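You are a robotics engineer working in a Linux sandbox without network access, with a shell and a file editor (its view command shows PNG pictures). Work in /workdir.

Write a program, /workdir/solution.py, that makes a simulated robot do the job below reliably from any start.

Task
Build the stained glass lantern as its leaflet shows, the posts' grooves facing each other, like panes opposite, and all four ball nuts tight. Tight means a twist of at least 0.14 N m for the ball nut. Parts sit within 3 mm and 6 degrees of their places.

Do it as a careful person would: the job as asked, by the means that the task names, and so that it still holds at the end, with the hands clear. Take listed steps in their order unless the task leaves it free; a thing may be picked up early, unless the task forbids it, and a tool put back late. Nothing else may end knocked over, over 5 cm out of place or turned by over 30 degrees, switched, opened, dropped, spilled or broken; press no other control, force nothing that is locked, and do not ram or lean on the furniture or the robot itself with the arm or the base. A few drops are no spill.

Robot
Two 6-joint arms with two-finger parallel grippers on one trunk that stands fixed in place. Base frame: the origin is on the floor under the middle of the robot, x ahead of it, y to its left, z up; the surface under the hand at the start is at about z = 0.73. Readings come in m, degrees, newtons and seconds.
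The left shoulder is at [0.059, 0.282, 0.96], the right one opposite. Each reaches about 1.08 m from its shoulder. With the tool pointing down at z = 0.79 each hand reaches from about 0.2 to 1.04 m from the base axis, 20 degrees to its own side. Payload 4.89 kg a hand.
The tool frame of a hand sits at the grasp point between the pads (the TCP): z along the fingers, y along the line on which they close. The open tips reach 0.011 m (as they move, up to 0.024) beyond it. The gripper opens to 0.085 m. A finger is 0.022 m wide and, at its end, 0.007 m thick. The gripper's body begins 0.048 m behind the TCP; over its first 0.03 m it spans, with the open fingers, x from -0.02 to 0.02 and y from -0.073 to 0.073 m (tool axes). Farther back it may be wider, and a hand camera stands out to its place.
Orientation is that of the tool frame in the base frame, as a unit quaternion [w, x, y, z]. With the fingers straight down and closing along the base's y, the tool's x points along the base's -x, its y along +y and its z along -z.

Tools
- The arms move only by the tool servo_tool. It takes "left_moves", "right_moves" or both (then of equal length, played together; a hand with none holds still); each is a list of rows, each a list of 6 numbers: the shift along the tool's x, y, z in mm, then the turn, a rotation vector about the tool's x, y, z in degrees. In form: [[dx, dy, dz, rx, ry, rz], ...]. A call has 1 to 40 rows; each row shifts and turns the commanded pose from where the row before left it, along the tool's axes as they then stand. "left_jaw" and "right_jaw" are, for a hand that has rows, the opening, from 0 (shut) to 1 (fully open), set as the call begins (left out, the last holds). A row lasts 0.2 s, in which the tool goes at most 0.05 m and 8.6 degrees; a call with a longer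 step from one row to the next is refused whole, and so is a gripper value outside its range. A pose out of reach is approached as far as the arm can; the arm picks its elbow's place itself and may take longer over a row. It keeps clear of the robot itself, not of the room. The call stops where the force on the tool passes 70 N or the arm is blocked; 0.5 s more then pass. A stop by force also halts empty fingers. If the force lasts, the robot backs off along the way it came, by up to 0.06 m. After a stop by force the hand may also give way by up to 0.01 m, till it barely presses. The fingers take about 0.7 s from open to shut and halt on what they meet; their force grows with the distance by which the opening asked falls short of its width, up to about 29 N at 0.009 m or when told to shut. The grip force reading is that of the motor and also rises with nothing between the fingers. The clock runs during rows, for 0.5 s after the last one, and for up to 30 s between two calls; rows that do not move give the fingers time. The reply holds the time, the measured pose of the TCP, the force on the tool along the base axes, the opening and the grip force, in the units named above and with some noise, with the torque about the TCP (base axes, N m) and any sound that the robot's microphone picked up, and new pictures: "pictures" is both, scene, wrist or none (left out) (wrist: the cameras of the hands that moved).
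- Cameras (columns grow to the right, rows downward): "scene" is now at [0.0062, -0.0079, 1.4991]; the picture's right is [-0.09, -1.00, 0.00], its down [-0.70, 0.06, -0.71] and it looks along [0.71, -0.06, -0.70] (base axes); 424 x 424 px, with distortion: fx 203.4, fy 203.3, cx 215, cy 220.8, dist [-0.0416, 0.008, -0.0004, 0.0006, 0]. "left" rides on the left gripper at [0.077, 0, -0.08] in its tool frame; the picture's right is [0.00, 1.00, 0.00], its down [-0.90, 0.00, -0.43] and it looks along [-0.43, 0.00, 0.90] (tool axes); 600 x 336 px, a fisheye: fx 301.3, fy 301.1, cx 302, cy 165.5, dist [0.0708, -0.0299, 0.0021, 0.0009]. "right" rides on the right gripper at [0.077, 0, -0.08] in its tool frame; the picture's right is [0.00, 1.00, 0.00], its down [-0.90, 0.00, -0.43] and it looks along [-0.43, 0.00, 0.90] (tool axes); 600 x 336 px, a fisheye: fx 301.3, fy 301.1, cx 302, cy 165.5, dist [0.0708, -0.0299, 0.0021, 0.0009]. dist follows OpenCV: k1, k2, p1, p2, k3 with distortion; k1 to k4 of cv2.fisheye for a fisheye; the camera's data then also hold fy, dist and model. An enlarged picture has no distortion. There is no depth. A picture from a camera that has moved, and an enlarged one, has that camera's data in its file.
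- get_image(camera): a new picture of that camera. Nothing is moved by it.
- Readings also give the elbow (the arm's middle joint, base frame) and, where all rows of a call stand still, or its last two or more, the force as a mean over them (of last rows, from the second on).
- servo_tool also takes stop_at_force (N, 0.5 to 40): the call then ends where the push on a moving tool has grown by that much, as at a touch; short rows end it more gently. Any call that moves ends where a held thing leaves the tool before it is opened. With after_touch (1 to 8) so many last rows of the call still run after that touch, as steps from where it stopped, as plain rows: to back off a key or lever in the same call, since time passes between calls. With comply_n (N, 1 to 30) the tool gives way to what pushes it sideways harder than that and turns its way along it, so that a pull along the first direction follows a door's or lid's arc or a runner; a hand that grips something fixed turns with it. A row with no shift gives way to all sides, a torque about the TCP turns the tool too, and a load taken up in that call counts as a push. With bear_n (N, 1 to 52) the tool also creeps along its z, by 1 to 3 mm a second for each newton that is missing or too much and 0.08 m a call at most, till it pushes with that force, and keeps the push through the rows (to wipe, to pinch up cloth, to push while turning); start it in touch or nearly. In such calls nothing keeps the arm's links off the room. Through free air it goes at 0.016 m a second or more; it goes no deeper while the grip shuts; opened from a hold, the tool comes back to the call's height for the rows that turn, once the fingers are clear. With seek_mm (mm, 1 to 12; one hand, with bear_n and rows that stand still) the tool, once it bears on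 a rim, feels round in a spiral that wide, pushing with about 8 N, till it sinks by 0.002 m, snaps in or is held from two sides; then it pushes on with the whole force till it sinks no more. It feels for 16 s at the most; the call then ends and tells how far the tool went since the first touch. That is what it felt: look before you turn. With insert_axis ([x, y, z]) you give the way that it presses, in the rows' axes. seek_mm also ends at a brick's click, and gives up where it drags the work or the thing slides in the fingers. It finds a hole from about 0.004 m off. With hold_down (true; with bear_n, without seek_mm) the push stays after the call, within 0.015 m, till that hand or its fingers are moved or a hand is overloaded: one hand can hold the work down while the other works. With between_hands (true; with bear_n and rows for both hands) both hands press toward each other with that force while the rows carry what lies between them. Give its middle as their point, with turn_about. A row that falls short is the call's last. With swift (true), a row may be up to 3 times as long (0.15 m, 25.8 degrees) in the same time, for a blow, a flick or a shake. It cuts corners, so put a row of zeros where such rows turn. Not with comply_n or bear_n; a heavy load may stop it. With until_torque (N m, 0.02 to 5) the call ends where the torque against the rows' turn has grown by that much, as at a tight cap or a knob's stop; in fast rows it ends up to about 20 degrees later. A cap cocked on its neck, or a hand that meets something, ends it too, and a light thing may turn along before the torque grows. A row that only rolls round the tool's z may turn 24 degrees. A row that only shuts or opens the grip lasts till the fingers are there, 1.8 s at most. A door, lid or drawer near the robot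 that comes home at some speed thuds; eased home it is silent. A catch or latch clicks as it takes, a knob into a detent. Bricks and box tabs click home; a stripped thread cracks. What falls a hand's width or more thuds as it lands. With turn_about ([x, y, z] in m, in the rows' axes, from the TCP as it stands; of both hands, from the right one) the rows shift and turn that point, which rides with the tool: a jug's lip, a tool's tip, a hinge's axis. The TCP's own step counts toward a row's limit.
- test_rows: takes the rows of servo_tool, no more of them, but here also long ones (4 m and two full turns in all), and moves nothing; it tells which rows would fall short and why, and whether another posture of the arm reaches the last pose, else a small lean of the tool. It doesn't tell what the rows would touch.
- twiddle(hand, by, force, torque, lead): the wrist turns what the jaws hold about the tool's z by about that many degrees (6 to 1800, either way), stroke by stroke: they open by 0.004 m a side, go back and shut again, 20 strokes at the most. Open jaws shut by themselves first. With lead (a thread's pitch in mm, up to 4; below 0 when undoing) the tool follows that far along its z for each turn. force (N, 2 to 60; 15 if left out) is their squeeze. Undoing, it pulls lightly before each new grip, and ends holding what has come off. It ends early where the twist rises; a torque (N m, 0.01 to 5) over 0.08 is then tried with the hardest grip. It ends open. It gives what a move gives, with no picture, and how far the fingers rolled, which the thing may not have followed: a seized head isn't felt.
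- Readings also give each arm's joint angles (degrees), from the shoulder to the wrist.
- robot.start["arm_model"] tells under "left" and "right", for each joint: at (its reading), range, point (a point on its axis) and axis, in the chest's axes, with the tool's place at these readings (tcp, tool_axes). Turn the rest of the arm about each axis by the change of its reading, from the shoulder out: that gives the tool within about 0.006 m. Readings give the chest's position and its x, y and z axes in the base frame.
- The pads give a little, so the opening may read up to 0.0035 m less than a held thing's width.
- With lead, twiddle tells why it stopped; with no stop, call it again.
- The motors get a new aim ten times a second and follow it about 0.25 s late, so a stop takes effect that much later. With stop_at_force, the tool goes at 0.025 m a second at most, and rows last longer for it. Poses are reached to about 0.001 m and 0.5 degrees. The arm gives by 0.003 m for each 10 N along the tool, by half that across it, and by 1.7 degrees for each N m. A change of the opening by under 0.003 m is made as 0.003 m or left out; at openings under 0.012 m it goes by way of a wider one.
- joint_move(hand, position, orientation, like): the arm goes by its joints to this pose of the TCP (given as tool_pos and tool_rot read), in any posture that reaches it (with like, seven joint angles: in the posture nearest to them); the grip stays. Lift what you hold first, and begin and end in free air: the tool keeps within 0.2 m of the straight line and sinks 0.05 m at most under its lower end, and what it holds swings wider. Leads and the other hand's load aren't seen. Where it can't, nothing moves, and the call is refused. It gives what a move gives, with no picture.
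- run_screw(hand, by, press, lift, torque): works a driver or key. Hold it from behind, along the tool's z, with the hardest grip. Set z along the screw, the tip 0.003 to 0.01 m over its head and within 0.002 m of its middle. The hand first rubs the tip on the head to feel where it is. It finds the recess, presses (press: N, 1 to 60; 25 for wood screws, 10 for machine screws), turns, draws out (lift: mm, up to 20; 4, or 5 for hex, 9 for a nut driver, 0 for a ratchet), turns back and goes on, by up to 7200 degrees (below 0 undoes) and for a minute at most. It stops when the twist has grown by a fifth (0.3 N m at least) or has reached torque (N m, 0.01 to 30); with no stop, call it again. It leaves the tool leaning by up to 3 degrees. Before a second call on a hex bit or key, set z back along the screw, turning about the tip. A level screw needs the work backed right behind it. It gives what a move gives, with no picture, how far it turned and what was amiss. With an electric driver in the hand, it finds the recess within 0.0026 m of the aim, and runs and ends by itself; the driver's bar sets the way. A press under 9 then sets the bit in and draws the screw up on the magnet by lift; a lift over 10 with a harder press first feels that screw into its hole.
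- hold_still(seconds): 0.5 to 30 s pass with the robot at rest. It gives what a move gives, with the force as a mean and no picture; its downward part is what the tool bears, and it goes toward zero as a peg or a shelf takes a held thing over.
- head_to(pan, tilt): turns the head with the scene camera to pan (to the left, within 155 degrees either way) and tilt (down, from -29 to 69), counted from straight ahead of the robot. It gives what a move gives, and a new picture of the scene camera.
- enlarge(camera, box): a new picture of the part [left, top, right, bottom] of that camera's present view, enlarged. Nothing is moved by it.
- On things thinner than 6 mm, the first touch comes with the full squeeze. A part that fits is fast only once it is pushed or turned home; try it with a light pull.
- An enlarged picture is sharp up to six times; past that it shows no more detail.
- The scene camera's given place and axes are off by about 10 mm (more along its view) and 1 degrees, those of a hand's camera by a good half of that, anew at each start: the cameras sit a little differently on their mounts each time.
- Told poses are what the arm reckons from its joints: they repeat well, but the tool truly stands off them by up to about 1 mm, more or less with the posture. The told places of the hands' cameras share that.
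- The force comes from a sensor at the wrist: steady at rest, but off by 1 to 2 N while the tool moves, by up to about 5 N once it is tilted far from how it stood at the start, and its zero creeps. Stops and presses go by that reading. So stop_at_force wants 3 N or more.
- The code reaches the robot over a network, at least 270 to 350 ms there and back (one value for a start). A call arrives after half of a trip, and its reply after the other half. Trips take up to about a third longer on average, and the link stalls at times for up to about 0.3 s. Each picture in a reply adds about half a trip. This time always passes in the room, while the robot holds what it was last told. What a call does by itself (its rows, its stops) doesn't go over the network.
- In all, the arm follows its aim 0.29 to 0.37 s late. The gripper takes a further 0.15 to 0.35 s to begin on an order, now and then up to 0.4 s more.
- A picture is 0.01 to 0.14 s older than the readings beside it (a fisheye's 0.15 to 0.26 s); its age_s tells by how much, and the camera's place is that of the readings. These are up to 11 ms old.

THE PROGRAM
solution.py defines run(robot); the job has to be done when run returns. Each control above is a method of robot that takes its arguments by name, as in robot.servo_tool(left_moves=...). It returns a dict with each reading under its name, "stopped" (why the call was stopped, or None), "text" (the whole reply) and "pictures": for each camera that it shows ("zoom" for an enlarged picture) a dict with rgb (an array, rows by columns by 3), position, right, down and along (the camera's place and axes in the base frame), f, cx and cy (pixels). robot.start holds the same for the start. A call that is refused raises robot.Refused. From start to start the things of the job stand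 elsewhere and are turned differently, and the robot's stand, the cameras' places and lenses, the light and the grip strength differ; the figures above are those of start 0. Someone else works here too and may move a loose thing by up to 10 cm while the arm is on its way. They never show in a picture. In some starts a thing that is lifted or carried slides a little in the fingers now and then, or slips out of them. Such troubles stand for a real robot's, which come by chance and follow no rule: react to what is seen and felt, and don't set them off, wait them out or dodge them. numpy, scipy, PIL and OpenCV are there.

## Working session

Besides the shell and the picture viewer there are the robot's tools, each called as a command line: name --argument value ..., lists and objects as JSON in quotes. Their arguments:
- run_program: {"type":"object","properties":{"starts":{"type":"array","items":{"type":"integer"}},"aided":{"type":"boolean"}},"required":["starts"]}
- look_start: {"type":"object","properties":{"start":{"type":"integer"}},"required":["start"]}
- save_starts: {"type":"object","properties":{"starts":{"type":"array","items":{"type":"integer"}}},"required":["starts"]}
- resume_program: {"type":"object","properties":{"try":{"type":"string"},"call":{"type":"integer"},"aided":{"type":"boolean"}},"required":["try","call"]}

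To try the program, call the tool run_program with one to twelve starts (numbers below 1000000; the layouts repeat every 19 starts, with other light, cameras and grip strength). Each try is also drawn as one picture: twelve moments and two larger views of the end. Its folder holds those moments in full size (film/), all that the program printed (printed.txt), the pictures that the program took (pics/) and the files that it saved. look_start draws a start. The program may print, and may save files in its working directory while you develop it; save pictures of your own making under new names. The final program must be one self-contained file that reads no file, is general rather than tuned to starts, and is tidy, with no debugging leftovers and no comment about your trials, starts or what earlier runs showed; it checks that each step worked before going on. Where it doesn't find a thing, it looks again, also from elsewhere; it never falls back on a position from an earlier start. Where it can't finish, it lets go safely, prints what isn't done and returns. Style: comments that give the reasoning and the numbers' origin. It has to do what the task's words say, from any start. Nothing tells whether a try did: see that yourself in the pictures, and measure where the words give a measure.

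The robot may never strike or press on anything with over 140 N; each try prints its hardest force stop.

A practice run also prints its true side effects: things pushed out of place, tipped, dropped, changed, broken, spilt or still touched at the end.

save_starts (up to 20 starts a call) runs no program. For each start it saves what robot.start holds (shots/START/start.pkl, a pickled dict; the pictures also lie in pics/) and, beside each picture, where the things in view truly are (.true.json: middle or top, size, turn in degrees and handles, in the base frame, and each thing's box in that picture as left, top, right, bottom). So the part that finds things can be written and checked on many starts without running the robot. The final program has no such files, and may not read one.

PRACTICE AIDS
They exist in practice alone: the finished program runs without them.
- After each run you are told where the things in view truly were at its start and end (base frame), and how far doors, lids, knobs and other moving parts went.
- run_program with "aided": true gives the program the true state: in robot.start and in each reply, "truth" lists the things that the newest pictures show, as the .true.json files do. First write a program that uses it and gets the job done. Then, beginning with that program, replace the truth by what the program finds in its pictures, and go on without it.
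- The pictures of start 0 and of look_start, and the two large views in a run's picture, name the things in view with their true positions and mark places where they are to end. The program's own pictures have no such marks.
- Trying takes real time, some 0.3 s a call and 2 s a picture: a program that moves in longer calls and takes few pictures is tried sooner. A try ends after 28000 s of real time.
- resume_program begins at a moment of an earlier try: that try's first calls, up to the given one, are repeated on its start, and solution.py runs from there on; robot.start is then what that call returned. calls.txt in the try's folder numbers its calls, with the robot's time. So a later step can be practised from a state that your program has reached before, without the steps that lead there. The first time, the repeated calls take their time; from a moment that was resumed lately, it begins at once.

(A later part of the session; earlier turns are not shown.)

```bash
cd /workdir && cat src/f_survey.py src/h_scene.py
```

```text
# ---------------------------------------------------------------- finding things by their colour

def tints(rgb):
    """Per pixel: log red/green, log green/blue and log green. Shade changes only the last;
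    the 45 makes up for the cameras' darkening of dark tones."""
    logs = np.log(cv2.GaussianBlur(rgb.astype(np.float32), (0, 0), 1.2) + 45)
    return np.dstack([logs[..., 0] - logs[..., 1], logs[..., 1] - logs[..., 2], logs[..., 1]])


def table_tint(pictures):
    """The table's colour as one camera sees it: it fills most of the pictures and is yellower than walls and floor."""
    pixels = np.vstack([tints(p.rgb)[::6, ::6, :2].reshape(-1, 2) for p in pictures])
    guess = np.median(pixels[pixels[:, 1] > np.percentile(pixels[:, 1], 45)], axis=0)
    return np.median(pixels[(np.abs(pixels - guess) < (0.06, 0.1)).all(1)], axis=0)


def against_table(picture):
    """The tints less those of the lit table in the same picture, which takes out cast and exposure."""
    out = tints(picture.rgb) - np.r_[picture.hand.wood, 0].astype(np.float32)
    pixels = out[::4, ::4].reshape(-1, 3)
    wood = pixels[(np.abs(pixels[:, :2]) < (0.06, 0.1)).all(1), 2]
    wood = wood if len(wood) > 0.04 * len(pixels) else pixels[:, 2] - 0.3       # else paper or wall fills it
    out[..., 2] -= np.median(wood[wood > np.percentile(wood, 80) - 0.2])
    return out


def ramp(value, zero, one):
    return np.clip((value - zero) / (one - zero), 0, 1)


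# How much a pixel looks like each material. Measured against the table: brass (0.07, 0.6, -0.2), in a
# highlight (0.05, 0.35, 0.4); roof (-0.64, 0.75, 0); base (-0.21, -0.31, -0.6); posts and frame
# (0.12, 0.23, -0.2); wax and paper (-0.12, -0.2, 0.4); boards (0, -0.02, -0.35).
MATERIALS = {
    'brass': lambda a, b, l: ramp(a, -0.15, -0.05) * ramp(b, 0.15, 0.28) * ramp(b - 2.5 * a, 0.08, 0.2),
    'green': lambda a, b, l: ramp(a, -0.15, -0.35) * ramp(b, 0, 0.2),
    'navy': lambda a, b, l: ramp(a, -0.1, -0.16) * ramp(b, -0.15, -0.23) * ramp(l, -0.2, -0.4),
    'beech': lambda a, b, l: ramp(a, 0.04, 0.085) * ramp(b, 0.06, 0.14) * ramp(b - 2.5 * a, 0.25, 0.1),
    'white': lambda a, b, l: ramp(b, -0.08, -0.14) * ramp(l, 0, 0.2),
    'board': lambda a, b, l: ramp(l, -0.12, -0.25) * ramp(a, -0.14, -0.1),
    'wood': lambda a, b, l: ramp(a + b, -0.24, -0.18) * ramp(l, -0.85, -0.7),
    'glass': lambda a, b, l: np.maximum(ramp(np.abs(a), 0.08, 0.14), ramp(np.abs(b), 0.12, 0.22)),
    'bare': lambda a, b, l: ramp(np.abs(a), 0.08, 0.06) * ramp(np.abs(b), 0.18, 0.14) * ramp(l, -0.3, -0.24),
}


class Overview:
    """Pictures of the table, laid out flat as maps. Rows run along x and columns along y."""

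    def __init__(self, pictures, middle=(680, -150), reach=610, step=2.0):
        self.pictures, self.tints, self.step = pictures, [against_table(p) for p in pictures], step
        self.xs, self.ys = (np.arange(m - reach, m + reach, step) for m in middle[:2])
        self.grid = np.stack(np.meshgrid(self.xs, self.ys, indexing='ij'), -1)
        self.free = [1 - cv2.resize(silhouette(p, apply(inv(p.hand.mount), p.own.vertices), p.own.faces), p.rgb.shape[1::-1])
                     for p in pictures]

    def hide(self, boxes, margin=3.0):
        """Takes no more notice of what these boxes cover in the pictures."""
        for T, half in boxes:
            corners = apply(T, (half + margin) * [(x, y, z) for x, y in CORNERS for z in (-1, 1)])
            for picture, free in zip(self.pictures, self.free):
                uv = np.clip(picture.project(corners), -3e4, 3e4)
                cv2.fillConvexPoly(free, cv2.convexHull(uv.astype(np.int32)), 0)

    def layer(self, material, height):
        """Map of a material at a height over the table, each spot from the picture that looks
        straightest down on it; and where any picture shows it."""
        points = np.dstack([self.grid, np.full(self.grid.shape[:2], TABLE + height)]).reshape(-1, 3)
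        out, nearest = np.zeros(self.grid.shape[:2], np.float32), np.full(self.grid.shape[:2], np.inf)
        for picture, tint, free in zip(self.pictures, self.tints, self.free):
            u, v = picture.project(points).T.reshape(2, *out.shape).astype(np.float32)
            away = np.linalg.norm(self.grid - at(picture.camera)[:2], axis=2)
            use = (cv2.remap(free, u, v, cv2.INTER_NEAREST) > 0) & (away < nearest)
            share = cv2.blur(MATERIALS[material](*cv2.split(tint)), (3, 3))
            out[use], nearest[use] = cv2.remap(share, u, v, cv2.INTER_LINEAR)[use], away[use]
        return out, np.isfinite(nearest)

    def spots(self, material, heights, pattern, size, yaws, least=0.45):
        """(score, x, y, yaw) of the places where a pattern fits best. pattern(x, y) gives where the
        material has to be and where it must not be; the score is the difference of the two shares."""
        image = np.mean([self.layer(material, h)[0] for h in heights], axis=0)
        span = np.arange(-(size // self.step), size // self.step + 1) * self.step
        local = np.stack(np.meshgrid(span, span, indexing='ij'), -1)
        scores = []
        for yaw in yaws:
            inside, outside = pattern(*np.moveaxis(local @ rot(Z * yaw)[:2, :2], -1, 0))
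            kernel = (inside / inside.sum() - outside / outside.sum()).astype(np.float32)
            scores.append(cv2.filter2D(image, -1, kernel, borderType=cv2.BORDER_CONSTANT))
        best, found = cv2.GaussianBlur(np.max(scores, axis=0), (0, 0), 0.7), []
        while best.max() > least:
            i, j = np.unravel_index(best.argmax(), best.shape)
            found.append((float(best[i, j]), *self.grid[i, j], yaws[np.argmax([s[i, j] for s in scores])]))
            best[np.linalg.norm(self.grid - self.grid[i, j], axis=2) < 0.8 * size] = 0
        return found


def discs(inner, gap, outer):
    return lambda x, y: (np.hypot(x, y) < inner, (np.hypot(x, y) > gap) & (np.hypot(x, y) < outer))


def squares(hole, half, rim, longer=0.0):
    def pattern(x, y):
        m = np.maximum(np.abs(x) - longer, np.abs(y))
        return (m > hole + 2) & (m < half - 2), (m < hole - 2) | ((m > half + 3) & (m < half + rim))
    return pattern


def post_row(x, y):
    away = np.hypot(x, np.abs(np.abs(y) - PITCH) - PITCH / 2)
    return away < 9, (away > 16) & (away < 28)


# For each kind of part: material, heights, pattern, the pattern's radius, the turns to try.
LOOKS = {
    'base': ('navy', [16], squares(-9, 66, 20), 120, range(0, 90, 5)),
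    'frame': ('beech', [29], squares(31, 59, 14), 102, range(0, 90, 5)),
    'tray': ('board', [BOARD], squares(-99, 104.5, 45, 30.5), 234, range(0, 180, 3)),
    'roof': ('green', [22], squares(-9, 32, 14), 64, range(0, 90, 8)),
    'light': ('white', [18], discs(16, 27, 36), 36, [0]),
    'dish': ('brass', [12], discs(21, 28, 36), 36, [0]),
    'nut': ('brass', [13], discs(9, 17, 24), 24, [0]),
    'rack': ('beech', [20, 45, 70, 95, 116], post_row, 96, range(-90, 90, 3)),
    'standing post': ('beech', [20, 45, 70, 95, 116], discs(9, 17, 26), 26, [0]),
    'post': ('beech', [18], squares(-99, 10, 14, 45), 74, range(0, 180, 4)),
    'pane': ('glass', [8], squares(-99, 38.5, 14, 15.5), 86, range(0, 180, 4)),
}


def room_limits(overview):
    """The table's back and right edge, where the walls are, and the foot line of each leaflet."""
    wood, seen = overview.layer('wood', 0)
    top = cv2.morphologyEx((wood > 0.5).astype(np.uint8), cv2.MORPH_OPEN, np.ones((9, 9), np.uint8))
    _, labels, stats, _ = cv2.connectedComponentsWithStats(top)
    top = labels == 1 + stats[1:, cv2.CC_STAT_AREA].argmax()
    rows = top.sum(1) > 100
    right = np.median(overview.ys[top[rows].argmax(1)])
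    back = np.median(overview.xs[::-1][top[::-1, (overview.ys > right + 20) & (overview.ys < right + 150)].argmax(0)])
    # A leaflet is a big sheet of paper on the table; its printed pictures are holes in it.
    paper = (seen & (wood < 0.5) & (overview.layer('navy', 0)[0] < 0.5)).astype(np.uint8)
    paper[(overview.xs < overview.xs[rows].min() + 250) | (overview.xs > back - 12)] = 0
    paper[:, (overview.ys < right + 60)] = 0
    paper = cv2.morphologyEx(cv2.morphologyEx(paper, cv2.MORPH_OPEN, np.ones((4, 4), np.uint8)), cv2.MORPH_CLOSE,
                             np.ones((5, 5), np.uint8))
    count, labels, stats, _ = cv2.connectedComponentsWithStats(paper)
    sheets = []
    for k in range(1, count):
        cells = overview.grid[labels == k]
        if stats[k, cv2.CC_STAT_AREA] * overview.step ** 2 > 9000 and np.ptp(cells[:, 1]) > 200:
            hull = cv2.convexHull(cells.astype(np.float32))[:, 0]
            # Its foot is the longest side of its outline that faces the robot.
            a, b = max(zip(hull, np.roll(hull, -1, axis=0)),
                       key=lambda e: (e[0][1] - e[1][1]) * (abs(e[0][0] - e[1][0]) < 0.6 * abs(e[0][1] - e[1][1])))
            T = flat((*(a + b) / 2, TABLE), heading(a - b) - 90)
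            local = apply(inv(T), np.c_[cells, np.zeros(len(cells))])
            across = local[local[:, 0] < 25, 1]
            sheets.append((T @ shift(y=(across.max() + across.min()) / 2), np.ptp(across) / 2))
    return back, right, sheets


# ---------------------------------------------------------------- knowing the table

class Bench:
    """The two hands, the parts, and where everything is."""

    def __init__(self, robot):
        self.robot, self.room = robot, Room()
        self.left, self.right = Hand(robot, 'left', self.room), Hand(robot, 'right', self.room)
        self.left.other, self.right.other = self.right, self.left
        self.active = self.left
        self.base, self.dish, self.light, self.frame, self.roof = (
            Part(kind, kind) for kind in ('base', 'dish', 'light', 'frame', 'roof'))
        self.posts, self.panes, self.nuts = ([Part(kind, f'{kind} {n}') for n in (1, 2, 3, 4)] for kind in ('post', 'pane', 'nut'))
        self.parts = [self.base, self.dish, self.light, *self.posts, *self.panes, self.frame, *self.nuts, self.roof]
        self.overview = None

    def use(self, hand):
        """Only one arm is over the table at a time."""
        if self.active is not hand:
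            self.active.park()
            self.active = hand
        return hand

    def lay(self, part, T):
        """Notes where a part is. What is built in goes along with the base."""
        part.pose = T
        self.room.put(part.name, T, part.kind.boxes)
        for other in self.parts if part is self.base else ():
            if other.seat is not None:
                self.lay(other, T @ other.seat)

    def around(self, part, reach=170):
        """The bulk of the other parts near this one, which may hide some of it."""
        return join([NOTHING] + [p.kind.bulk.placed(p.pose) for p in self.parts
                                 if p is not part and p.pose is not None and p.held is None and p.seat is None
                                 and norm(at(p.pose) - at(part.pose)) < reach])

    def lantern(self):
        """The base and what is built in, in the base's frame. Glass and polished brass only hide things."""
        shapes = [BASE]
        for part in self.parts:
            if part.seat is not None:
                shapes.append((part.kind.shape if part.type in ('dish', 'post', 'frame') else part.kind.bulk).placed(part.seat))
        return join(shapes)

    # ---- the first look

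    def scan(self, hand, y, rows=((930, 25), (650, 10), (370, 0))):
        """Pictures of a strip of the table, 750 mm wide, from a height that clears all but the walls."""
        pictures = []
        for x, slant in rows:
            self.use(hand).travel(hand.viewpoint(np.array([x, y, TABLE]), 430 / np.cos(np.radians(slant)), 0, slant), 85)
            pictures += [hand.picture([left, 0, left + 220, 220]) for left in (85, 295)]
        hand.wood = table_tint(pictures) if hand.wood is None else hand.wood
        return pictures

    def survey(self):
        self.left.park()
        self.active = self.right
        pictures = self.scan(self.right, -290)
        pictures += self.scan(self.left, 140)
        self.note_room(Overview(pictures), 15)
        if not self.spot(self.base, self.tidy(Overview(pictures))):
            self.search(self.left, self.base)
        # Nothing else is known yet, so the hands keep above the height of the tallest part.
        self.room.put('unknown', shift(z=TABLE), [(200, 1200, -800, 800, 0, 165)])
        for hand in (self.left, self.right):
            self.calibrate(self.use(hand))
        self.room.remove('unknown')
        self.overview = Overview(pictures)
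        self.note_room(self.overview, 3)
        view = self.tidy(Overview(pictures))
        self.note_rack(view)
        for part in (self.frame, self.roof, self.dish, self.light, *self.nuts):
            self.spot(part, self.tidy(view))
        self.note_tray()

    def note_room(self, view, margin):
        back, right, sheets = room_limits(view)
        self.room.put('walls', np.eye(4), [(back - margin, 2000, -1500, 1500, 0, 2000), (-500, 2000, -1500, right + margin, 0, 2000)])
        for n in range(3):
            self.room.remove(f'leaflet {n}')
        for n, (T, half) in enumerate(sheets[:3]):
            # A leaflet leans back from its foot, on a stand.
            self.room.put(f'leaflet {n}', T, [(LEAFLET_LEAN * z - margin, 250, -half - margin, half + margin, z, z + 80)
                                              for z in (0, 80, 160, 240)])

    def note_rack(self, view):
        for attempt in range(3):
            found = view.spots(*LOOKS['rack'], least=0.35)
            if found:
                break
            view = self.tidy(Overview(self.scan(self.left, (220, 60)[attempt % 2], ((800, 10), (600, 0), (420, 0)))))
        else:
            raise Trouble('the posts were not found')
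        _, x, y, yaw = found[0]
        rack = flat((x, y, TABLE + BOARD), yaw)
        # The panes stand on that side of the posts on which their board goes on.
        board = view.layer('board', BOARD)[0]
        rack = max((rack, rack @ spin(Z, 180)), key=lambda T: board[np.linalg.norm(view.grid - apply(T, (60, 0, 0))[:2], axis=2) < 22].mean())
        self.room.put('rack', rack, [(-33, 215, -97, 97, -BOARD, 0)])
        for k, (post, pane) in enumerate(zip(self.posts, self.panes)):
            self.lay(post, rack @ shift(0, (1.5 - k) * PITCH))
            self.lay(pane, rack @ shift(ROWS, (1.5 - k) * PITCH))
        # All that stands beyond the rack belongs to someone else.
        edge = apply(rack, [(x, y, 0) for x in (-33, 215) for y in (-97, 97)])[:, 1].max()
        self.room.put('other kit', shift(z=TABLE), [(200, 1200, edge + 35, 900, 0, 160)])

    def note_tray(self):
        if self.frame.pose is not None:
            view = Overview(self.overview.pictures, at(self.frame.pose), 300, 2.0)
            for _, x, y, yaw in view.spots(*LOOKS['tray'], least=0.3)[:1]:
                seen = [p for p in view.pictures if p.hand is self.right]
                tray = fit_pose(seen, TRAY, flat((x, y, self.right.table), yaw), (8, 8, 0.5, 0.1, 0.1, 3), (24, 12, 6, 4))[0]
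                self.room.put('tray', tray, [(-135, 135, -104.5, 104.5, 0, BOARD)])

    def calibrate(self, hand):
        """Finds how the camera sits on its hand: only the true mount makes all views of the base agree."""
        def scene(x):
            base = BASE.placed(self.base.pose @ nudge(x[6:]))
            return [(base + p.cover()).placed(inv(p.tool @ MOUNT @ nudge(x[:6]))) for p in pictures]
        for attempt in range(3):
            pictures = []
            for yaw, slant in ((0, 25), (60, 0), (130, 25), (0, -5), (-70, 25), (-140, 5)):
                hand.look(apply(self.base.pose, (0, 0, 50)), 290, yaw + 20 * attempt, slant, 30)
                pictures.append(hand.picture_of(self.base.outline(), 1.3))
            spread = (10, 10, 12, 0.6, 0.6, 0.6, 12, 12, 2, 0.2, 0.2, 4)
            x, quality = fit(pictures, scene, spread, (60, 40, 24, 12, 6, 3, 3), spacing=7)
            if np.sort(quality)[1] > 0.6:
                hand.mount = MOUNT @ nudge(x[:6])
                self.lay(self.base, self.base.pose @ nudge(x[6:]))
                hand.table = self.base.pose[2, 3]
                return
            self.search(hand, self.base)
        raise Trouble(f'the {hand.side} camera could not be calibrated')

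    # ---- finding one part

    def tidy(self, view, but=None):
        """Hides all in an overview that is known, except the boards and one part."""
        for name, boxes in self.room.things.items():
            if name not in ('table', 'trunk', 'walls', 'tray', 'rack', 'unknown', but and but.name):
                view.hide(boxes)
        return view

    def spot(self, part, view):
        """Looks for a part in an overview; of several like it, takes the one nearest to where it was."""
        found = [(*s, look) for look in LOOKS if look.endswith(part.type) for s in view.spots(*LOOKS[look])]
        found = [s for s in found if s[0] > 0.8 * max(found)[0]]
        if found:
            _, x, y, yaw, look = max(found) if part.pose is None else min(found, key=lambda s: norm(s[1:3] - at(part.pose)[:2]))
            if look in ('base', 'standing post'):
                self.lay(part, flat((x, y, TABLE), yaw if part.pose is None else yaw_of(part.pose) + wrap(yaw - yaw_of(part.pose), 90)))
            else:
                R = attitudes(part, yaw)[0]
                self.lay(part, pose((x, y, TABLE + LOOKS[look][1][0]) - R @ part.kind.middle, R))
        return bool(found)

    def search(self, hand, part, attempt=0):
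        """Looks for a part round where it was last seen, then over the whole table from other places."""
        part.astray, part.lost = True, False
        if part.pose is not None:
            near = apply(part.pose, part.kind.middle) * [1, 1, 0] + Z * TABLE
            for yaw in (0, 100):
                hand.look(near, 400, yaw - 70 * attempt, 12, 85)
                pictures = [hand.picture([left, 0, left + 300, 300]) for left in (60, 240)]
                if self.spot(part, self.tidy(Overview(pictures, near, 260), part)):
                    return
        for y in (-280, -60, 160):
            if self.spot(part, self.tidy(Overview(self.scan(hand, y, ((900, 20), (700, 0), (520, 0), (340, 0)))), part)):
                return
        raise Trouble(f'the {part.name} was not found')

    def locate(self, hand, part):
        """Measures a loose part in two close views, a quarter turn apart."""
        for attempt in range(5):
            if part.pose is None or part.lost or attempt > (part.type == 'pane'):
                self.search(hand, part, attempt // 2)
            tall = part.type in ('post', 'pane') and tilt_of(part.pose) < 10
            target = apply(part.pose, part.kind.middle + Z * 35 * tall)
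            distance = {'base': 330, 'frame': 240, 'post': 240, 'pane': 240}.get(part.type, 200) + 40 * part.astray
            yaw = (yaw_of(part.pose) if part.type == 'pane' else hand.yaw()) + 40 * attempt
            pictures = []
            for yaws in ((yaw, yaw + 180), (yaw - 90, yaw + 90)):
                hand.look(target, distance, min(yaws, key=lambda a: abs(wrap(a - hand.yaw() / 2))), 20, 85,
                          (part.name,), [p.camera for p in pictures])
                pictures.append(hand.picture_of(part.outline(margin=22 if part.astray else 10)))
            others = self.around(part)
            if part is self.base:
                T, quality = fit_pose(pictures, self.lantern(), part.pose, (10, 10, 1, 0.2, 0.2, 4), (60, 40, 24, 12, 6, 3),
                                      others=others, spacing=7)
            else:
                T, quality = (measure_small if not tall else measure_post if part.type == 'post' else measure_pane)(part, pictures, others)
            if quality > 0.5:
                self.lay(part, T)
                if part.type != 'pane' or self.read_pane(part, colours(part, pictures, others)):
                    return
        raise Trouble(f'the {part.name} was not recognised')

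    def read_pane(self, pane, seen):
        """Keeps the first good view of a pane's colours. They tell which end is the top once it has fallen."""
        if np.isfinite(seen[..., 0]).sum() < 30:
            return pane.colours is not None and not pane.astray
        if pane.colours is None:
            pane.colours = seen
        elif pane.astray:
            upright, turned = (min(np.nanmean(np.abs(seen[::x, ::z] - pane.colours)) for x in (1, -1)) for z in (1, -1))
            if turned < upright:
                self.lay(pane, pane.pose @ shift(z=PANE_H) @ spin(Y, 180))
        return True
```

```bash
cd /workdir && cat dev/lg.sh; ls runs | tail -12; for s in 24 30; do echo == $s; awk '/##### nut/{f=1} /##### roof/{f=0} f' runs/018_start$s/log.txt | grep -E "sink|twiddle|held|sits|#####|aim|short" | cut -c1-170 | head -48; done
```

```text
#!/bin/bash
# short view of the logs of the last run
n=$(ls /workdir/runs | tail -1 | cut -c1-3)
for d in /workdir/runs/${n}_*; do echo $d; grep -v -e '^ held' -e '^ lantern' -e '^ follow' -e '^==' -e '^measure' -e '^ aim' -e '^ close_on' -e '^calib' $d/log.txt | cut -c1-${1:-130}; done
016_start0
016_start2
016_start3
017_start0
018_start19
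018_start22
018_start24
018_start27
018_start29
018_start30
018_start33
018_start35
== 24
##### nut 1
 short 0.2 (20, np.float64(28.976448637422774), 5) False
 close_on #531 nut 1 tool [ 865.9 -142.7  758.7] yaw -166.23 tilt 169.09 held [-0.37  0.    0.19] F [ 0.3 -1.7 -1.3] T [260.  40.  50.] open 20.0 
 held nut 1 q 0.27 [-0.44  0.09 -0.28] [0.01 0.11 0.02] open 20.0
 short 0.3 (20, np.float64(7.419833860513709), 5) False
 close_on #552 nut 1 tool [395.4 -32.7 756. ] yaw -147.49 tilt 134.98 held [-0.34  0.   -0.33] F [ 0.3 -2.5 -0.5] T [ 300.  110. -160.] open 19.6 
 held nut 1 q 0.38 [-1.26 -0.08  0.53] [ 0.01 -0.07 -0.03] open 19.6
 short 0.0 (20, 0, 4) False
 close_on #568 nut 1 tool [378.9 -48.6 756.3] yaw 156.85 tilt 176.33 held [-0.04  0.    0.02] F [ 0.2 -0.8 -0.8] T [110.  60.  10.] open 19.6 
 held nut 1 q 0.60 [-0.23 -0.07  0.2 ] [ 0.07 -0.68 -0.01] open 19.6
 held nut 1 q 0.52 [ 0.1  -0.08 -0.01] [-0.08  0.18  0.02] open 19.6
 held nut 1 q 0.51 [-0.12  0.01  0.14] [ 0.01 -0.04 -0.  ] open 19.6
 aim #577 [ 0.09  0.1  16.61] [-0.32 -0.37  0.13] F [-0.3  0.1 -1.1] T [  0. -30.  20.] open 19.6 
 sink #580 to 4.0 [-0.28  0.1   6.41] [ 0.14 -0.24  0.13] F [-1.9 -0.9 -1.6] T [170.   0.   0.] open 19.6 STOP
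 sink #592 to 4.0 [-0.52  0.02  6.51] [ 0.13 -0.13  0.13] F [-0.1 -0.5 -0.1] T [ 90. -20. -30.] open 19.6 STOP
 sink #595 to 4.0 [ 0.03 -0.61 10.72] [-0.11  0.32 -0.12] F [-0.2 -1.1 -2.1] T [170. -10. -20.] open 19.6 STOP
 held nut 1 q 0.51 [0.7  0.12 0.33] [-0.05 -0.28  0.01] open 19.6
 held nut 1 q 0.54 [-0.19 -0.    0.18] [ 0.03 -0.19 -0.01] open 19.6
 aim #602 [ 0.57  0.57 17.6 ] [-0.03 -0.71 -0.16] F [ 0.7 -1.  -1.7] T [160. 110.  10.] open 19.6 
 sink #613 to 4.0 [-0.49  0.28  6.3 ] [-0.28 -0.03 -0.3 ] F [-3.5 -1.3  0.4] T [170. 150.  10.] open 19.3 STOP
 twiddle 4.0 153 ['fingers rolled: 990.0', 'strokes: 7']
 twiddle 2.1 153 ['fingers rolled: 900.0', 'strokes: 6']
 twiddle 1.9 39 ['fingers rolled: 291.0', 'strokes: 4', 'stopped: the twist at the wrist rose to the torque asked for']
 sits nut 1 q 0.80 [-0.86  0.22  0.35] [-0.53 -1.69  0.06]
##### nut 2
 short -0.3 (20, np.float64(4.610827192373118), 5) False
 close_on #629 nut 2 tool [ 825.2 -362.8  756.8] yaw -67.82 tilt 134.58 held [-0.08  0.   -0.31] F [-1.5 -1.3 -1.8] T [  50. -230.  200.] open 19.6 
 held nut 2 q 0.34 [-0.34 -0.04  0.01] [-0.04  0.15  0.08] open 19.6
 short 0.7 (20, 0, 4) False
 close_on #646 nut 2 tool [380.7 -38.9 757.2] yaw -148.91 tilt 177.64 held [-0.5   0.    0.67] F [-0.2 -0.7 -1.2] T [110.  10.   0.] open 19.6 
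 held nut 2 q 0.38 [-0.38 -0.01  0.81] [ 0.06 -0.83  0.01] open 19.6
 held nut 2 q 0.43 [ 0.52 -0.13 -0.51] [-0.06  0.35  0.01] open 19.6
 held nut 2 q 0.51 [ 0.01  0.12 -0.04] [ 0.02 -0.02  0.  ] open 19.6
 aim #655 [-0.63 -0.21 16.6 ] [-0.1  -0.14 -0.08] F [-0.9 -1.3 -1.2] T [200. -70.  20.] open 19.6 
 sink #666 to 4.0 [-0.09 -0.23  9.91] [-0.1  -0.14 -0.08] F [-0.4 -1.2  0. ] T [190. -60.   0.] open 19.6 STOP
 sink #678 to 4.0 [-0.93  0.77  5.7 ] [-0.1  -0.14 -0.08] F [-0.8 -1.  -0.7] T [70. 20. 10.] open 19.6 STOP
 twiddle 3.1 150 ['fingers rolled: 1040.0', 'strokes: 7']
 twiddle 1.9 150 ['fingers rolled: 900.0', 'strokes: 6']
 twiddle 1.9 -2 ['fingers rolled: 240.0', 'strokes: 4', 'stopped: the twist at the wrist rose to the torque asked for']
 sits nut 2 q 0.71 [-1.01  0.48  0.6 ] [ 0.3  -1.24 -0.43]
##### nut 3
 short -1.2 (20, np.float64(3.8522439949951472), 5) False
 close_on #694 nut 3 tool [ 619.7 -381.8  756.3] yaw 169.10 tilt 146.81 held [ 0.59  0.   -0.61] F [-1.3 -1.1  1.2] T [  90. -280.   40.] open 19.6 
 held nut 3 q 0.71 [-0.23  0.03  0.38] [-0.07  0.16 -0.16] open 19.6
 short 0.9 (20, 0, 4) False
 close_on #711 nut 3 tool [379.4 -40.6 756.6] yaw 136.65 tilt 177.64 held [-0.69  0.   -0.03] F [-0.7 -0.9  0.1] T [120. -30.  20.] open 19.6 
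 held nut 3 q 0.61 [-0.53 -0.13  0.69] [-0.02 -0.97 -0.02] open 19.6
 held nut 3 q 0.38 [ 0.72  0.08 -0.54] [-0.03  0.55  0.01] open 19.6
== 30
##### nut 1
##### nut 1
 short 0.3 (20, np.float64(2.4296388332116803), 5) False
 close_on #509 nut 1 tool [ 833.4 -440.3  757.9] yaw 136.93 tilt 157.74 held [-0.13  0.    0.56] F [ 0.3  0.  -0.3] T [-20.  20. -10.] open 19.6 
 held nut 1 q 0.62 [-0.54 -0.37  1.61] [-0.03  0.05  0.04] open 19.6
 short 0.3 (20, 0, 4) False
 close_on #529 nut 1 tool [453.  -87.9 757. ] yaw -98.67 tilt 176.81 held [-0.12  0.    0.44] F [-0.5  0.   0.5] T [  0. -10.  20.] open 19.6 
 held nut 1 q 0.60 [-1.14  0.06  0.77] [-0.12 -1.44 -0.04] open 19.6
 held nut 1 q 0.37 [ 0.18 -0.01 -0.11] [0.02 0.14 0.03] open 19.6
 held nut 1 q 0.41 [ 0.49 -0.01 -0.38] [-0.    0.42 -0.01] open 19.6
 aim #538 [-0.13 -0.66 17.55] [-0.47 -0.02  0.22] F [-1.   0.1 -0.1] T [  10. -120.   20.] open 19.6 
 sink #549 to 4.0 [-0.    0.08  5.95] [ 0.03  0.11 -0.26] F [-0.4 -0.3 -0.1] T [ 60. -10.  10.] open 19.2 STOP
 twiddle 3.0 120 ['fingers rolled: 1080.0', 'strokes: 7']
 twiddle 1.6 150 ['fingers rolled: 930.0', 'strokes: 6']
 twiddle 1.3 94 ['fingers rolled: 140.0', 'strokes: 3', 'stopped: the twist at the wrist rose to the torque asked for']
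 sits nut 1 q 0.83 [ 0.62 -0.37  0.76] [-1.64 -0.76 -0.18]
##### nut 2
 short 0.1 (20, np.float64(4.120259763359153), 5) False
 close_on #566 nut 2 tool [ 614.4 -307.7  756.5] yaw 150.78 tilt 146.72 held [ 0.26  0.   -0.22] F [-0.1 -1.  -0.8] T [ -60. -100.   40.] open 20.0 
 held nut 2 q 0.76 [ 0.02  0.06 -0.22] [-0.01  0.31 -0.06] open 20.0
 short -0.1 (20, 0, 4) False
 close_on #582 nut 2 tool [453.  -88.8 757.1] yaw -134.08 tilt 177.75 held [ 0.2   0.   -0.05] F [-0.2  0.7 -0.9] T [-70. -10.   0.] open 20.0 
 held nut 2 q 0.48 [-0.86 -0.04  1.17] [-0.14 -0.88  0.  ] open 20.0
 held nut 2 q 0.46 [ 0.66 -0.1  -0.37] [ 0.2   0.43 -0.01] open 20.0
 held nut 2 q 0.46 [-0.03  0.05 -0.  ] [ 0.03 -0.24 -0.01] open 20.0
 aim #591 [-0.18 -0.02 16.73] [ 0.19 -0.09 -0.11] F [-0.5  0.6 -1.1] T [-70. -80.  10.] open 20.0 
 sink #602 to 4.0 [-0.11  0.09  6.53] [ 0.19 -0.09 -0.11] F [-0.1  0.1 -0.3] T [ 10. -70.  20.] open 20.0 STOP
 sink #614 to 4.0 [-0.42  0.21  6.63] [-0.26 -0.23 -0.21] F [-0.9 -0.4 -0.9] T [ -40. -210.  -10.] open 20.0 STOP
 sink #625 to 4.0 [-0.37 -0.3   8.03] [ 0.27  0.22 -0.07] F [-0.8  2.1 -0.4] T [-130. -130.  -10.] open 20.0 STOP
 held nut 2 q 0.43 [ 1.14  0.23 -0.26] [-0.15  0.53  0.03] open 20.0
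 held nut 2 q 0.44 [-0.12  0.07  0.04] [ 0.   -0.21 -0.02] open 20.0
 aim #632 [ 0.36 -0.3  16.93] [ 0.14  0.03 -0.13] F [-0.7  0.2 -0.8] T [  10. -120.  -10.] open 20.0 
 sink #637 to 4.0 [ 0.29  1.   11.63] [ 0.14  0.03 -0.13] F [-0.2  0.7  0.5] T [-40. -70. -10.] open 20.0 STOP
 sink #649 to 4.0 [-1.23 -0.55  6.93] [ 0.14  0.03 -0.13] F [-0.7  0.1 -0.7] T [-20. -50. -10.] open 20.0 STOP
 twiddle 4.9 146 ['fingers rolled: 1060.0', 'strokes: 7']
 twiddle 2.5 146 ['fingers rolled: 900.0', 'strokes: 6']
 twiddle 2.1 -62 ['fingers rolled: 259.0', 'strokes: 5', 'stopped: the twist at the wrist rose to the torque asked for']
 sits nut 2 q 0.68 [ 0.13 -0.29  0.01] [-0.02 -1.19 -0.15]
##### nut 3
 short -1.0 (20, np.float64(4.815345501217633), 5) False
 close_on #665 nut 3 tool [ 817.2 -370.6  757.2] yaw 26.98 tilt 157.78 held [ 0.24  0.   -0.31] F [-1.3  1.1  3.7] T [  50. -100.    0.] open 20.0 
 held nut 3 q 0.80 [0.04 0.15 0.37] [0.06 0.51 0.21] open 20.0
 short 1.0 (20, 0, 4) False
 close_on #687 nut 3 tool [453.1 -92.  757.2] yaw 174.41 tilt 177.13 held [-0.08  0.   -0.02] F [-0.7  1.7  0.2] T [-200. -110.  -10.] open 20.0 
 held nut 3 q 0.59 [-0.34 -0.15  0.73] [-0.09 -1.06  0.02] open 20.0
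 held nut 3 q 0.44 [-0.51 -0.03  0.51] [ 0.   -0.29 -0.01] open 20.0
 held nut 3 q 0.45 [ 0.26  0.02 -0.2 ] [0.06 0.24 0.04] open 20.0
 aim #696 [-0.85 -0.14 16.94] [-0.12  0.32 -0.22] F [-0.7  1.4  0.3] T [-170. -140.   10.] open 20.0 
```

```bash
cd /workdir && for s in 33 35; do echo == $s; awk '/##### nut/{f=1} /##### roof/{f=0} f' runs/018_start$s/log.txt | grep -E "sink|twiddle|held nut|sits|#####|TROUBLE| lantern" | cut -c1-150 | head -42; done; ls runs/018_start30/ov | grep -E "nut" | tr '\n' ' '
```

```text
== 33
##### nut 1
 held nut 1 q 0.59 [-0.21 -0.24 -0.23] [-0.03 -0.26  0.05] open 20.0
 held nut 1 q 0.62 [-0.31 -0.24  0.61] [ 0.12 -0.5   0.  ] open 20.0
 lantern q 0.88 [-0.26 -0.17 -0.71] [0.37 0.11 0.19]
 held nut 1 q 0.54 [ 0.15  0.03 -0.08] [0.   0.18 0.02] open 20.0
 held nut 1 q 0.54 [ 0.1   0.01 -0.14] [-0.02 -0.15  0.01] open 20.0
 lantern q 0.88 [0.19 0.06 0.02] [-0.04  0.05  0.01]
 sink #534 to 4.0 [-0.23  0.31  5.45] [ 0.13 -0.13  0.03] F [-1.7  1.3 -1.6] T [-130.  -90.  -10.] open 20.0 STOP
 twiddle 2.9 146 ['fingers rolled: 950.0', 'strokes: 6']
 twiddle 0.8 147 ['fingers rolled: 900.0', 'strokes: 6']
 twiddle 0.5 96 ['fingers rolled: 312.0', 'strokes: 4', 'stopped: the twist at the wrist rose to the torque asked for']
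 lantern q 0.90 [-0.26 -0.08  0.31] [-0.04 -0.1   0.32]
 sits nut 1 q 0.74 [ 0.02  0.89 -0.4 ] [-1.19 -0.88 -0.03]
##### nut 2
 held nut 2 q 0.69 [-0.14 -0.66  0.18] [-0.01  0.05 -0.02] open 20.0
 held nut 2 q 0.36 [-0.6  -0.18  0.64] [-0.07  0.19 -0.02] open 20.0
 lantern q 0.85 [ 0.94  0.13 -0.85] [ 0.01 -0.11  0.09]
 held nut 2 q 0.50 [ 0.41 -0.15 -0.43] [-0.06 -0.6   0.04] open 20.0
 held nut 2 q 0.50 [ 0.2  -0.04 -0.1 ] [ 0.02  0.04 -0.02] open 20.0
 lantern q 0.87 [0.03 0.27 0.07] [ 0.   -0.08 -0.05]
 sink #597 to 4.0 [-0.65 -0.3   7.18] [-0.07  0.07  0.15] F [-2.1  0.4  0.1] T [   0. -110.  -10.] open 19.6 STOP
 sink #609 to 4.0 [-0.38 -1.54 11.59] [-0.07  0.07  0.15] F [-5.1 -3.8 -2.9] T [-140.  -60.  -20.] open 19.2 STOP
 sink #620 to 4.0 [ 1.08 -2.9  12.4 ] [-0.05 -0.18  0.15] F [-4.1 -2.4 -4.3] T [-140.  -60.   10.] open 19.2 STOP
 held nut 2 q 0.51 [1.68 0.01 0.52] [0.12 0.29 0.01] open 19.2
 held nut 2 q 0.40 [-0.68  1.59  0.01] [ 0.02 -0.08 -0.  ] open 19.2
 lantern q 0.62 [ 2.51 -1.63  3.74] [-0.16 -0.02  2.14]
 sink #634 to 4.0 [-0.28 -1.37 13.6 ] [-0.21  0.14 -0.04] F [-4.7 -3.6 -2.7] T [-190.  -90.  -20.] open 19.2 STOP
 sink #640 to 4.0 [-0.43 -1.95 15.09] [-0.22 -0.27 -0.16] F [-3.3 -2.6 -5.8] T [-150.  -50.  -10.] open 19.2 STOP
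 sink #652 to 4.0 [ 0.45 -1.83 15.81] [ 0.05  0.16 -0.16] F [-4.  -2.8 -4.4] T [-130.  -90.    0.] open 19.2 STOP
 held nut 2 q 0.53 [-1.77 -1.9   5.46] [ 0.09  0.   -0.05] open 19.2
 held nut 2 q 0.51 [0.09 0.47 0.29] [ 0.01 -0.12 -0.02] open 19.2
 lantern q 0.53 [ 2.09 -2.59  1.89] [-0.01  0.    2.53]
 sink #666 to 4.0 [-0.13 -1.12 17.13] [0.09 0.17 0.36] F [-3.5 -3.4 -5.1] T [-120.  -50.  -10.] open 13.3 STOP
 sink #672 to 4.0 [ 0.31 -3.96 18.14] [-0.37  0.04 -0.22] F [-2.5 -3.2 -3.2] T [-150.  140.    0.] open 13.3 STOP
 sink #683 to 4.0 [ 1.14  0.19 20.33] [-0.35 -0.22  0.13] F [-4.7 -5.5 -2.8] T [-240.  -20.  -10.] open 13.3 STOP
TROUBLE nut 2 the fingers are empty [ 590.8 -169.2  930.4] yaw 179.43 tilt 179.59
##### nut 2
TROUBLE nut 2 the nut 2 was not recognised [ 551.1 -232.1  898.9] yaw 109.79 tilt 178.19
##### nut 3
 held nut 3 q 0.48 [-0.4  -0.25 -0.34] [ 0.06  0.09 -0.09] open 19.6
TROUBLE nut 3 neither hand can get at the nut 3 [ 728.3 -106.8  946.2] yaw 110.22 tilt 166.10
##### nut 3
== 35
##### nut 1
 held nut 1 q 0.70 [-0.26  0.02 -0.03] [ 0.   -0.43  0.03] open 19.5
 held nut 1 q 0.40 [-0.99  0.06  0.73] [ 0.11 -0.72  0.01] open 20.0
 lantern q 0.84 [-0.27  0.23 -1.14] [-0.14 -0.37  0.04]
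 held nut 1 q 0.15 [ 0.55 -0.   -0.52] [-0.14  0.4  -0.01] open 20.0
 held nut 1 q 0.19 [ 0.67 -0.09 -0.61] [-0.1   0.5  -0.03] open 20.0
 lantern q 0.87 [ 0.28 -0.05  0.14] [-0.   -0.07  0.04]
 sink #539 to 4.0 [-0.16 -0.37  9.49] [-0.06  0.06  0.08] F [ 0.2 -1.   0.9] T [180.   0. -20.] open 20.0 STOP
 sink #543 to 4.0 [-0.86  0.7   9.7 ] [-0.06  0.06  0.08] F [0.5 0.1 1.3] T [20. 20.  0.] open 20.0 STOP
 sink #555 to 4.0 [-0.07 -0.58  9.49] [-0.06  0.06 -0.03] F [0.7 0.1 1.7] T [20. 70. 10.] open 20.0 STOP
 held nut 1 q 0.15 [ 0.6  -0.03 -0.58] [-0.17  0.45 -0.  ] open 20.0
 held nut 1 q 0.15 [ 0.63 -0.13 -0.6 ] [-0.12  0.43 -0.01] open 20.0
 lantern q 0.87 [ 0.   -0.09  0.01] [-0.   -0.02 -0.03]
 sink #571 to 4.0 [1.42 0.41 6.25] [-0.06  0.08  0.01] F [ 2.6  0.1 -0.5] T [ 40. -20.  10.] open 20.0 STOP
 sink #575 to 4.0 [-0.61 -0.12  9.67] [-0.06  0.08  0.11] F [ 0.8 -0.1  1.1] T [60. 60. 10.] open 20.0 STOP
 sink #582 to 4.0 [ 0.65 -0.53  9.36] [-0.06  0.08  0.11] F [ 0.  -0.3  0.9] T [ 80. -20.  20.] open 20.0 STOP
 held nut 1 q 0.16 [ 0.5  -0.01 -0.48] [-0.17  0.51  0.01] open 20.0
 held nut 1 q 0.14 [ 0.66 -0.06 -0.62] [-0.11  0.35 -0.02] open 19.5
 lantern q 0.86 [ 0.17  0.19 -0.14] [ 0.01 -0.03 -0.07]
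 sink #600 to 4.0 [-0.33  1.05  9.47] [-0.06  0.11  0.07] F [0.8 0.4 0.7] T [ 0. 70. 10.] open 19.5 STOP
 sink #603 to 4.0 [-0.97 -1.6   9.57] [-0.06  0.11  0.07] F [ 0.9 -0.4  1.1] T [100. 120.  20.] open 19.5 STOP
 sink #615 to 4.0 [1.88 0.36 5.05] [-0.06  0.11  0.18] F [ 0.8 -0.1 -1.8] T [-10. -50.  20.] open 19.5 STOP
 twiddle 2.0 151 ['fingers rolled: 1080.0', 'strokes: 7']
 twiddle 0.3 151 ['fingers rolled: 900.0', 'strokes: 6']
 twiddle 0.2 2 ['fingers rolled: 201.0', 'strokes: 4', 'stopped: the twist at the wrist rose to the torque asked for']
 lantern q 0.84 [ 0.14  0.01 -0.13] [0.07 0.01 0.15]
 sits nut 1 q 0.67 [ 0.33 -0.63  1.35] [ 0.64 -0.32 -0.22]
##### nut 2
 held nut 2 q 0.65 [ 0.11 -0.05 -0.1 ] [-0.04 -0.38 -0.15] open 20.0
 held nut 2 q 0.41 [-0.29  0.    0.84] [-0.02 -0.37 -0.01] open 19.5
 lantern q 0.89 [-0.2   0.26  0.27] [-0.1   0.18 -0.2 ]
 held nut 2 q 0.28 [3.24 0.29 7.72] [-0.    3.06  0.05] open 19.2
 held nut 2 q 0.32 [2.88 0.11 7.65] [-0.03  2.97  0.06] open 19.2
 lantern q 0.90 [-0.13 -0.09  0.09] [0.05 0.04 0.1 ]
 sink #671 to 4.0 [-0.14 -0.22 10.01] [0.06 0.11 0.25] F [ 0.3 -0.2  1. ] T [50. 30. 10.] open 19.2 STOP
 sink #683 to 4.0 [-0.36  1.16  9.81] [0.06 0.11 0.25] F [ 0.4 -0.8  0.8] T [130.  40. -10.] open 19.2 STOP
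 sink #693 to 4.0 [ 0.01 -0.81  9.81] [0.06 0.11 0.14] F [ 1.2 -0.2  0.7] T [ 50. 150.  10.] open 19.2 STOP
 held nut 2 q 0.38 [3.23 0.48 7.54] [-0.01  3.2   0.05] open 19.2
 held nut 2 q 0.30 [ 0.71 -0.07  6.27] [ 0.01 -0.57 -0.06] open 19.2
 lantern q 0.91 [ 0.08  0.03 -0.12] [-0.03 -0.01 -0.05]
 sink #711 to 4.0 [0.21 0.66 3.97] [-0.11 -0.13 -0.23] F [ 0.7 -0.2 -0.6] T [50. 90. 20.] open 19.2 
 twiddle 3.4 -24 ['heard: thud', 'fingers rolled: 180.0', 'strokes: 2', 'stopped: the grip shut on nothing']
120_nut1.jpg 121_nut1.jpg 122_f_nut1.jpg 123_nut1.jpg 124_nut1.jpg 127_nut1.jpg 128_nut1.jpg 129_f_nut1.jpg 130_h_nut1.jpg 131_nut1.jpg 132_nut1.jpg 133_f_nut1.jpg 134_h_nut1.jpg 136_h_nut1.jpg 137_h_nut1.jpg 140_f_nut1.jpg 141_nut2.jpg 142_nut2.jpg 143_f_nut2.jpg 144_h_nut2.jpg 145_nut2.jpg 146_nut2.jpg 147_f_nut2.jpg 148_h_nut2.jpg 150_h_nut2.jpg 151_h_nut2.jpg 153_h_nut2.jpg 154_h_nut2.jpg 157_f_nut2.jpg 158_nut3.jpg 159_nut3.jpg 160_f_nut3.jpg 161_h_nut3.jpg 162_nut3.jpg 163_nut3.jpg 164_f_nut3.jpg 165_h_nut3.jpg 167_h_nut3.jpg 168_h_nut3.jpg 171_f_nut3.jpg 172_nut4.jpg 173_nut4.jpg 174_f_nut4.jpg 175_h_nut4.jpg 176_nut4.jpg 177_nut4.jpg 178_f_nut4.jpg 179_h_nut4.jpg 181_h_nut4.jpg 182_h_nut4.jpg 184_h_nut4.jpg 185_h_nut4.jpg 187_h_nut4.jpg 188_h_nut4.jpg 190_h_nut4.jpg 191_h_nut4.jpg 193_h_nut4.jpg 194_h_nut4.jpg 197_f_nut4.jpg 
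```

```bash
cd /workdir && cat dev/mont.py; A=runs/018_start35/ov; ls $A | grep h_nut | tr '\n' ' '; python dev/mont.py view/a.jpg 4 0.5 runs/018_start30/ov/{134,137,151}_h_nut?.jpg $(ls $A/*h_nut1* | sed -n '2p;4p') $(ls $A/*h_nut2* | sed -n '2p;4p;6p')
```

```text
#!/usr/bin/env python3
# usage: mont.py out cols scale files...
import sys, cv2, numpy as np, os
def mont(ims,cols,labels=None):
    h=max(i.shape[0] for i in ims); w=max(i.shape[1] for i in ims)
    rows=(len(ims)+cols-1)//cols
    g=np.zeros((rows*h,cols*w,3),np.uint8)
    for k,i in enumerate(ims):
        y,x=k//cols*h,k%cols*w
        g[y:y+i.shape[0],x:x+i.shape[1]]=i
        if labels: 
            cv2.putText(g,str(labels[k]),(x+3,y+14),0,0.45,(0,0,0),3)
            cv2.putText(g,str(labels[k]),(x+3,y+14),0,0.45,(0,255,255),1)
    return g
if __name__=='__main__':
    out,cols,sc=sys.argv[1],int(sys.argv[2]),float(sys.argv[3])
    ims=[cv2.resize(cv2.imread(f),None,fx=sc,fy=sc,interpolation=cv2.INTER_CUBIC if sc>1 else cv2.INTER_AREA) for f in sys.argv[4:]]
    cv2.imwrite(out,mont(ims,cols,[os.path.basename(f)[:-4] for f in sys.argv[4:]]))
121_h_nut1.jpg 125_h_nut1.jpg 127_h_nut1.jpg 128_h_nut1.jpg 130_h_nut1.jpg 131_h_nut1.jpg 133_h_nut1.jpg 134_h_nut1.jpg 141_h_nut2.jpg 145_h_nut2.jpg 147_h_nut2.jpg 148_h_nut2.jpg 150_h_nut2.jpg 151_h_nut2.jpg 184_h_nut4.jpg 188_h_nut4.jpg 190_h_nut4.jpg 191_h_nut4.jpg 193_h_nut4.jpg 194_h_nut4.jpg 229_h_nut3.jpg 233_h_nut3.jpg 235_h_nut3.jpg 236_h_nut3.jpg 238_h_nut3.jpg 239_h_nut3.jpg 241_h_nut3.jpg 242_h_nut3.jpg 244_h_nut3.jpg 245_h_nut3.jpg 247_h_nut3.jpg 248_h_nut3.jpg 250_h_nut3.jpg 251_h_nut3.jpg 253_h_nut3.jpg 254_h_nut3.jpg 
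```

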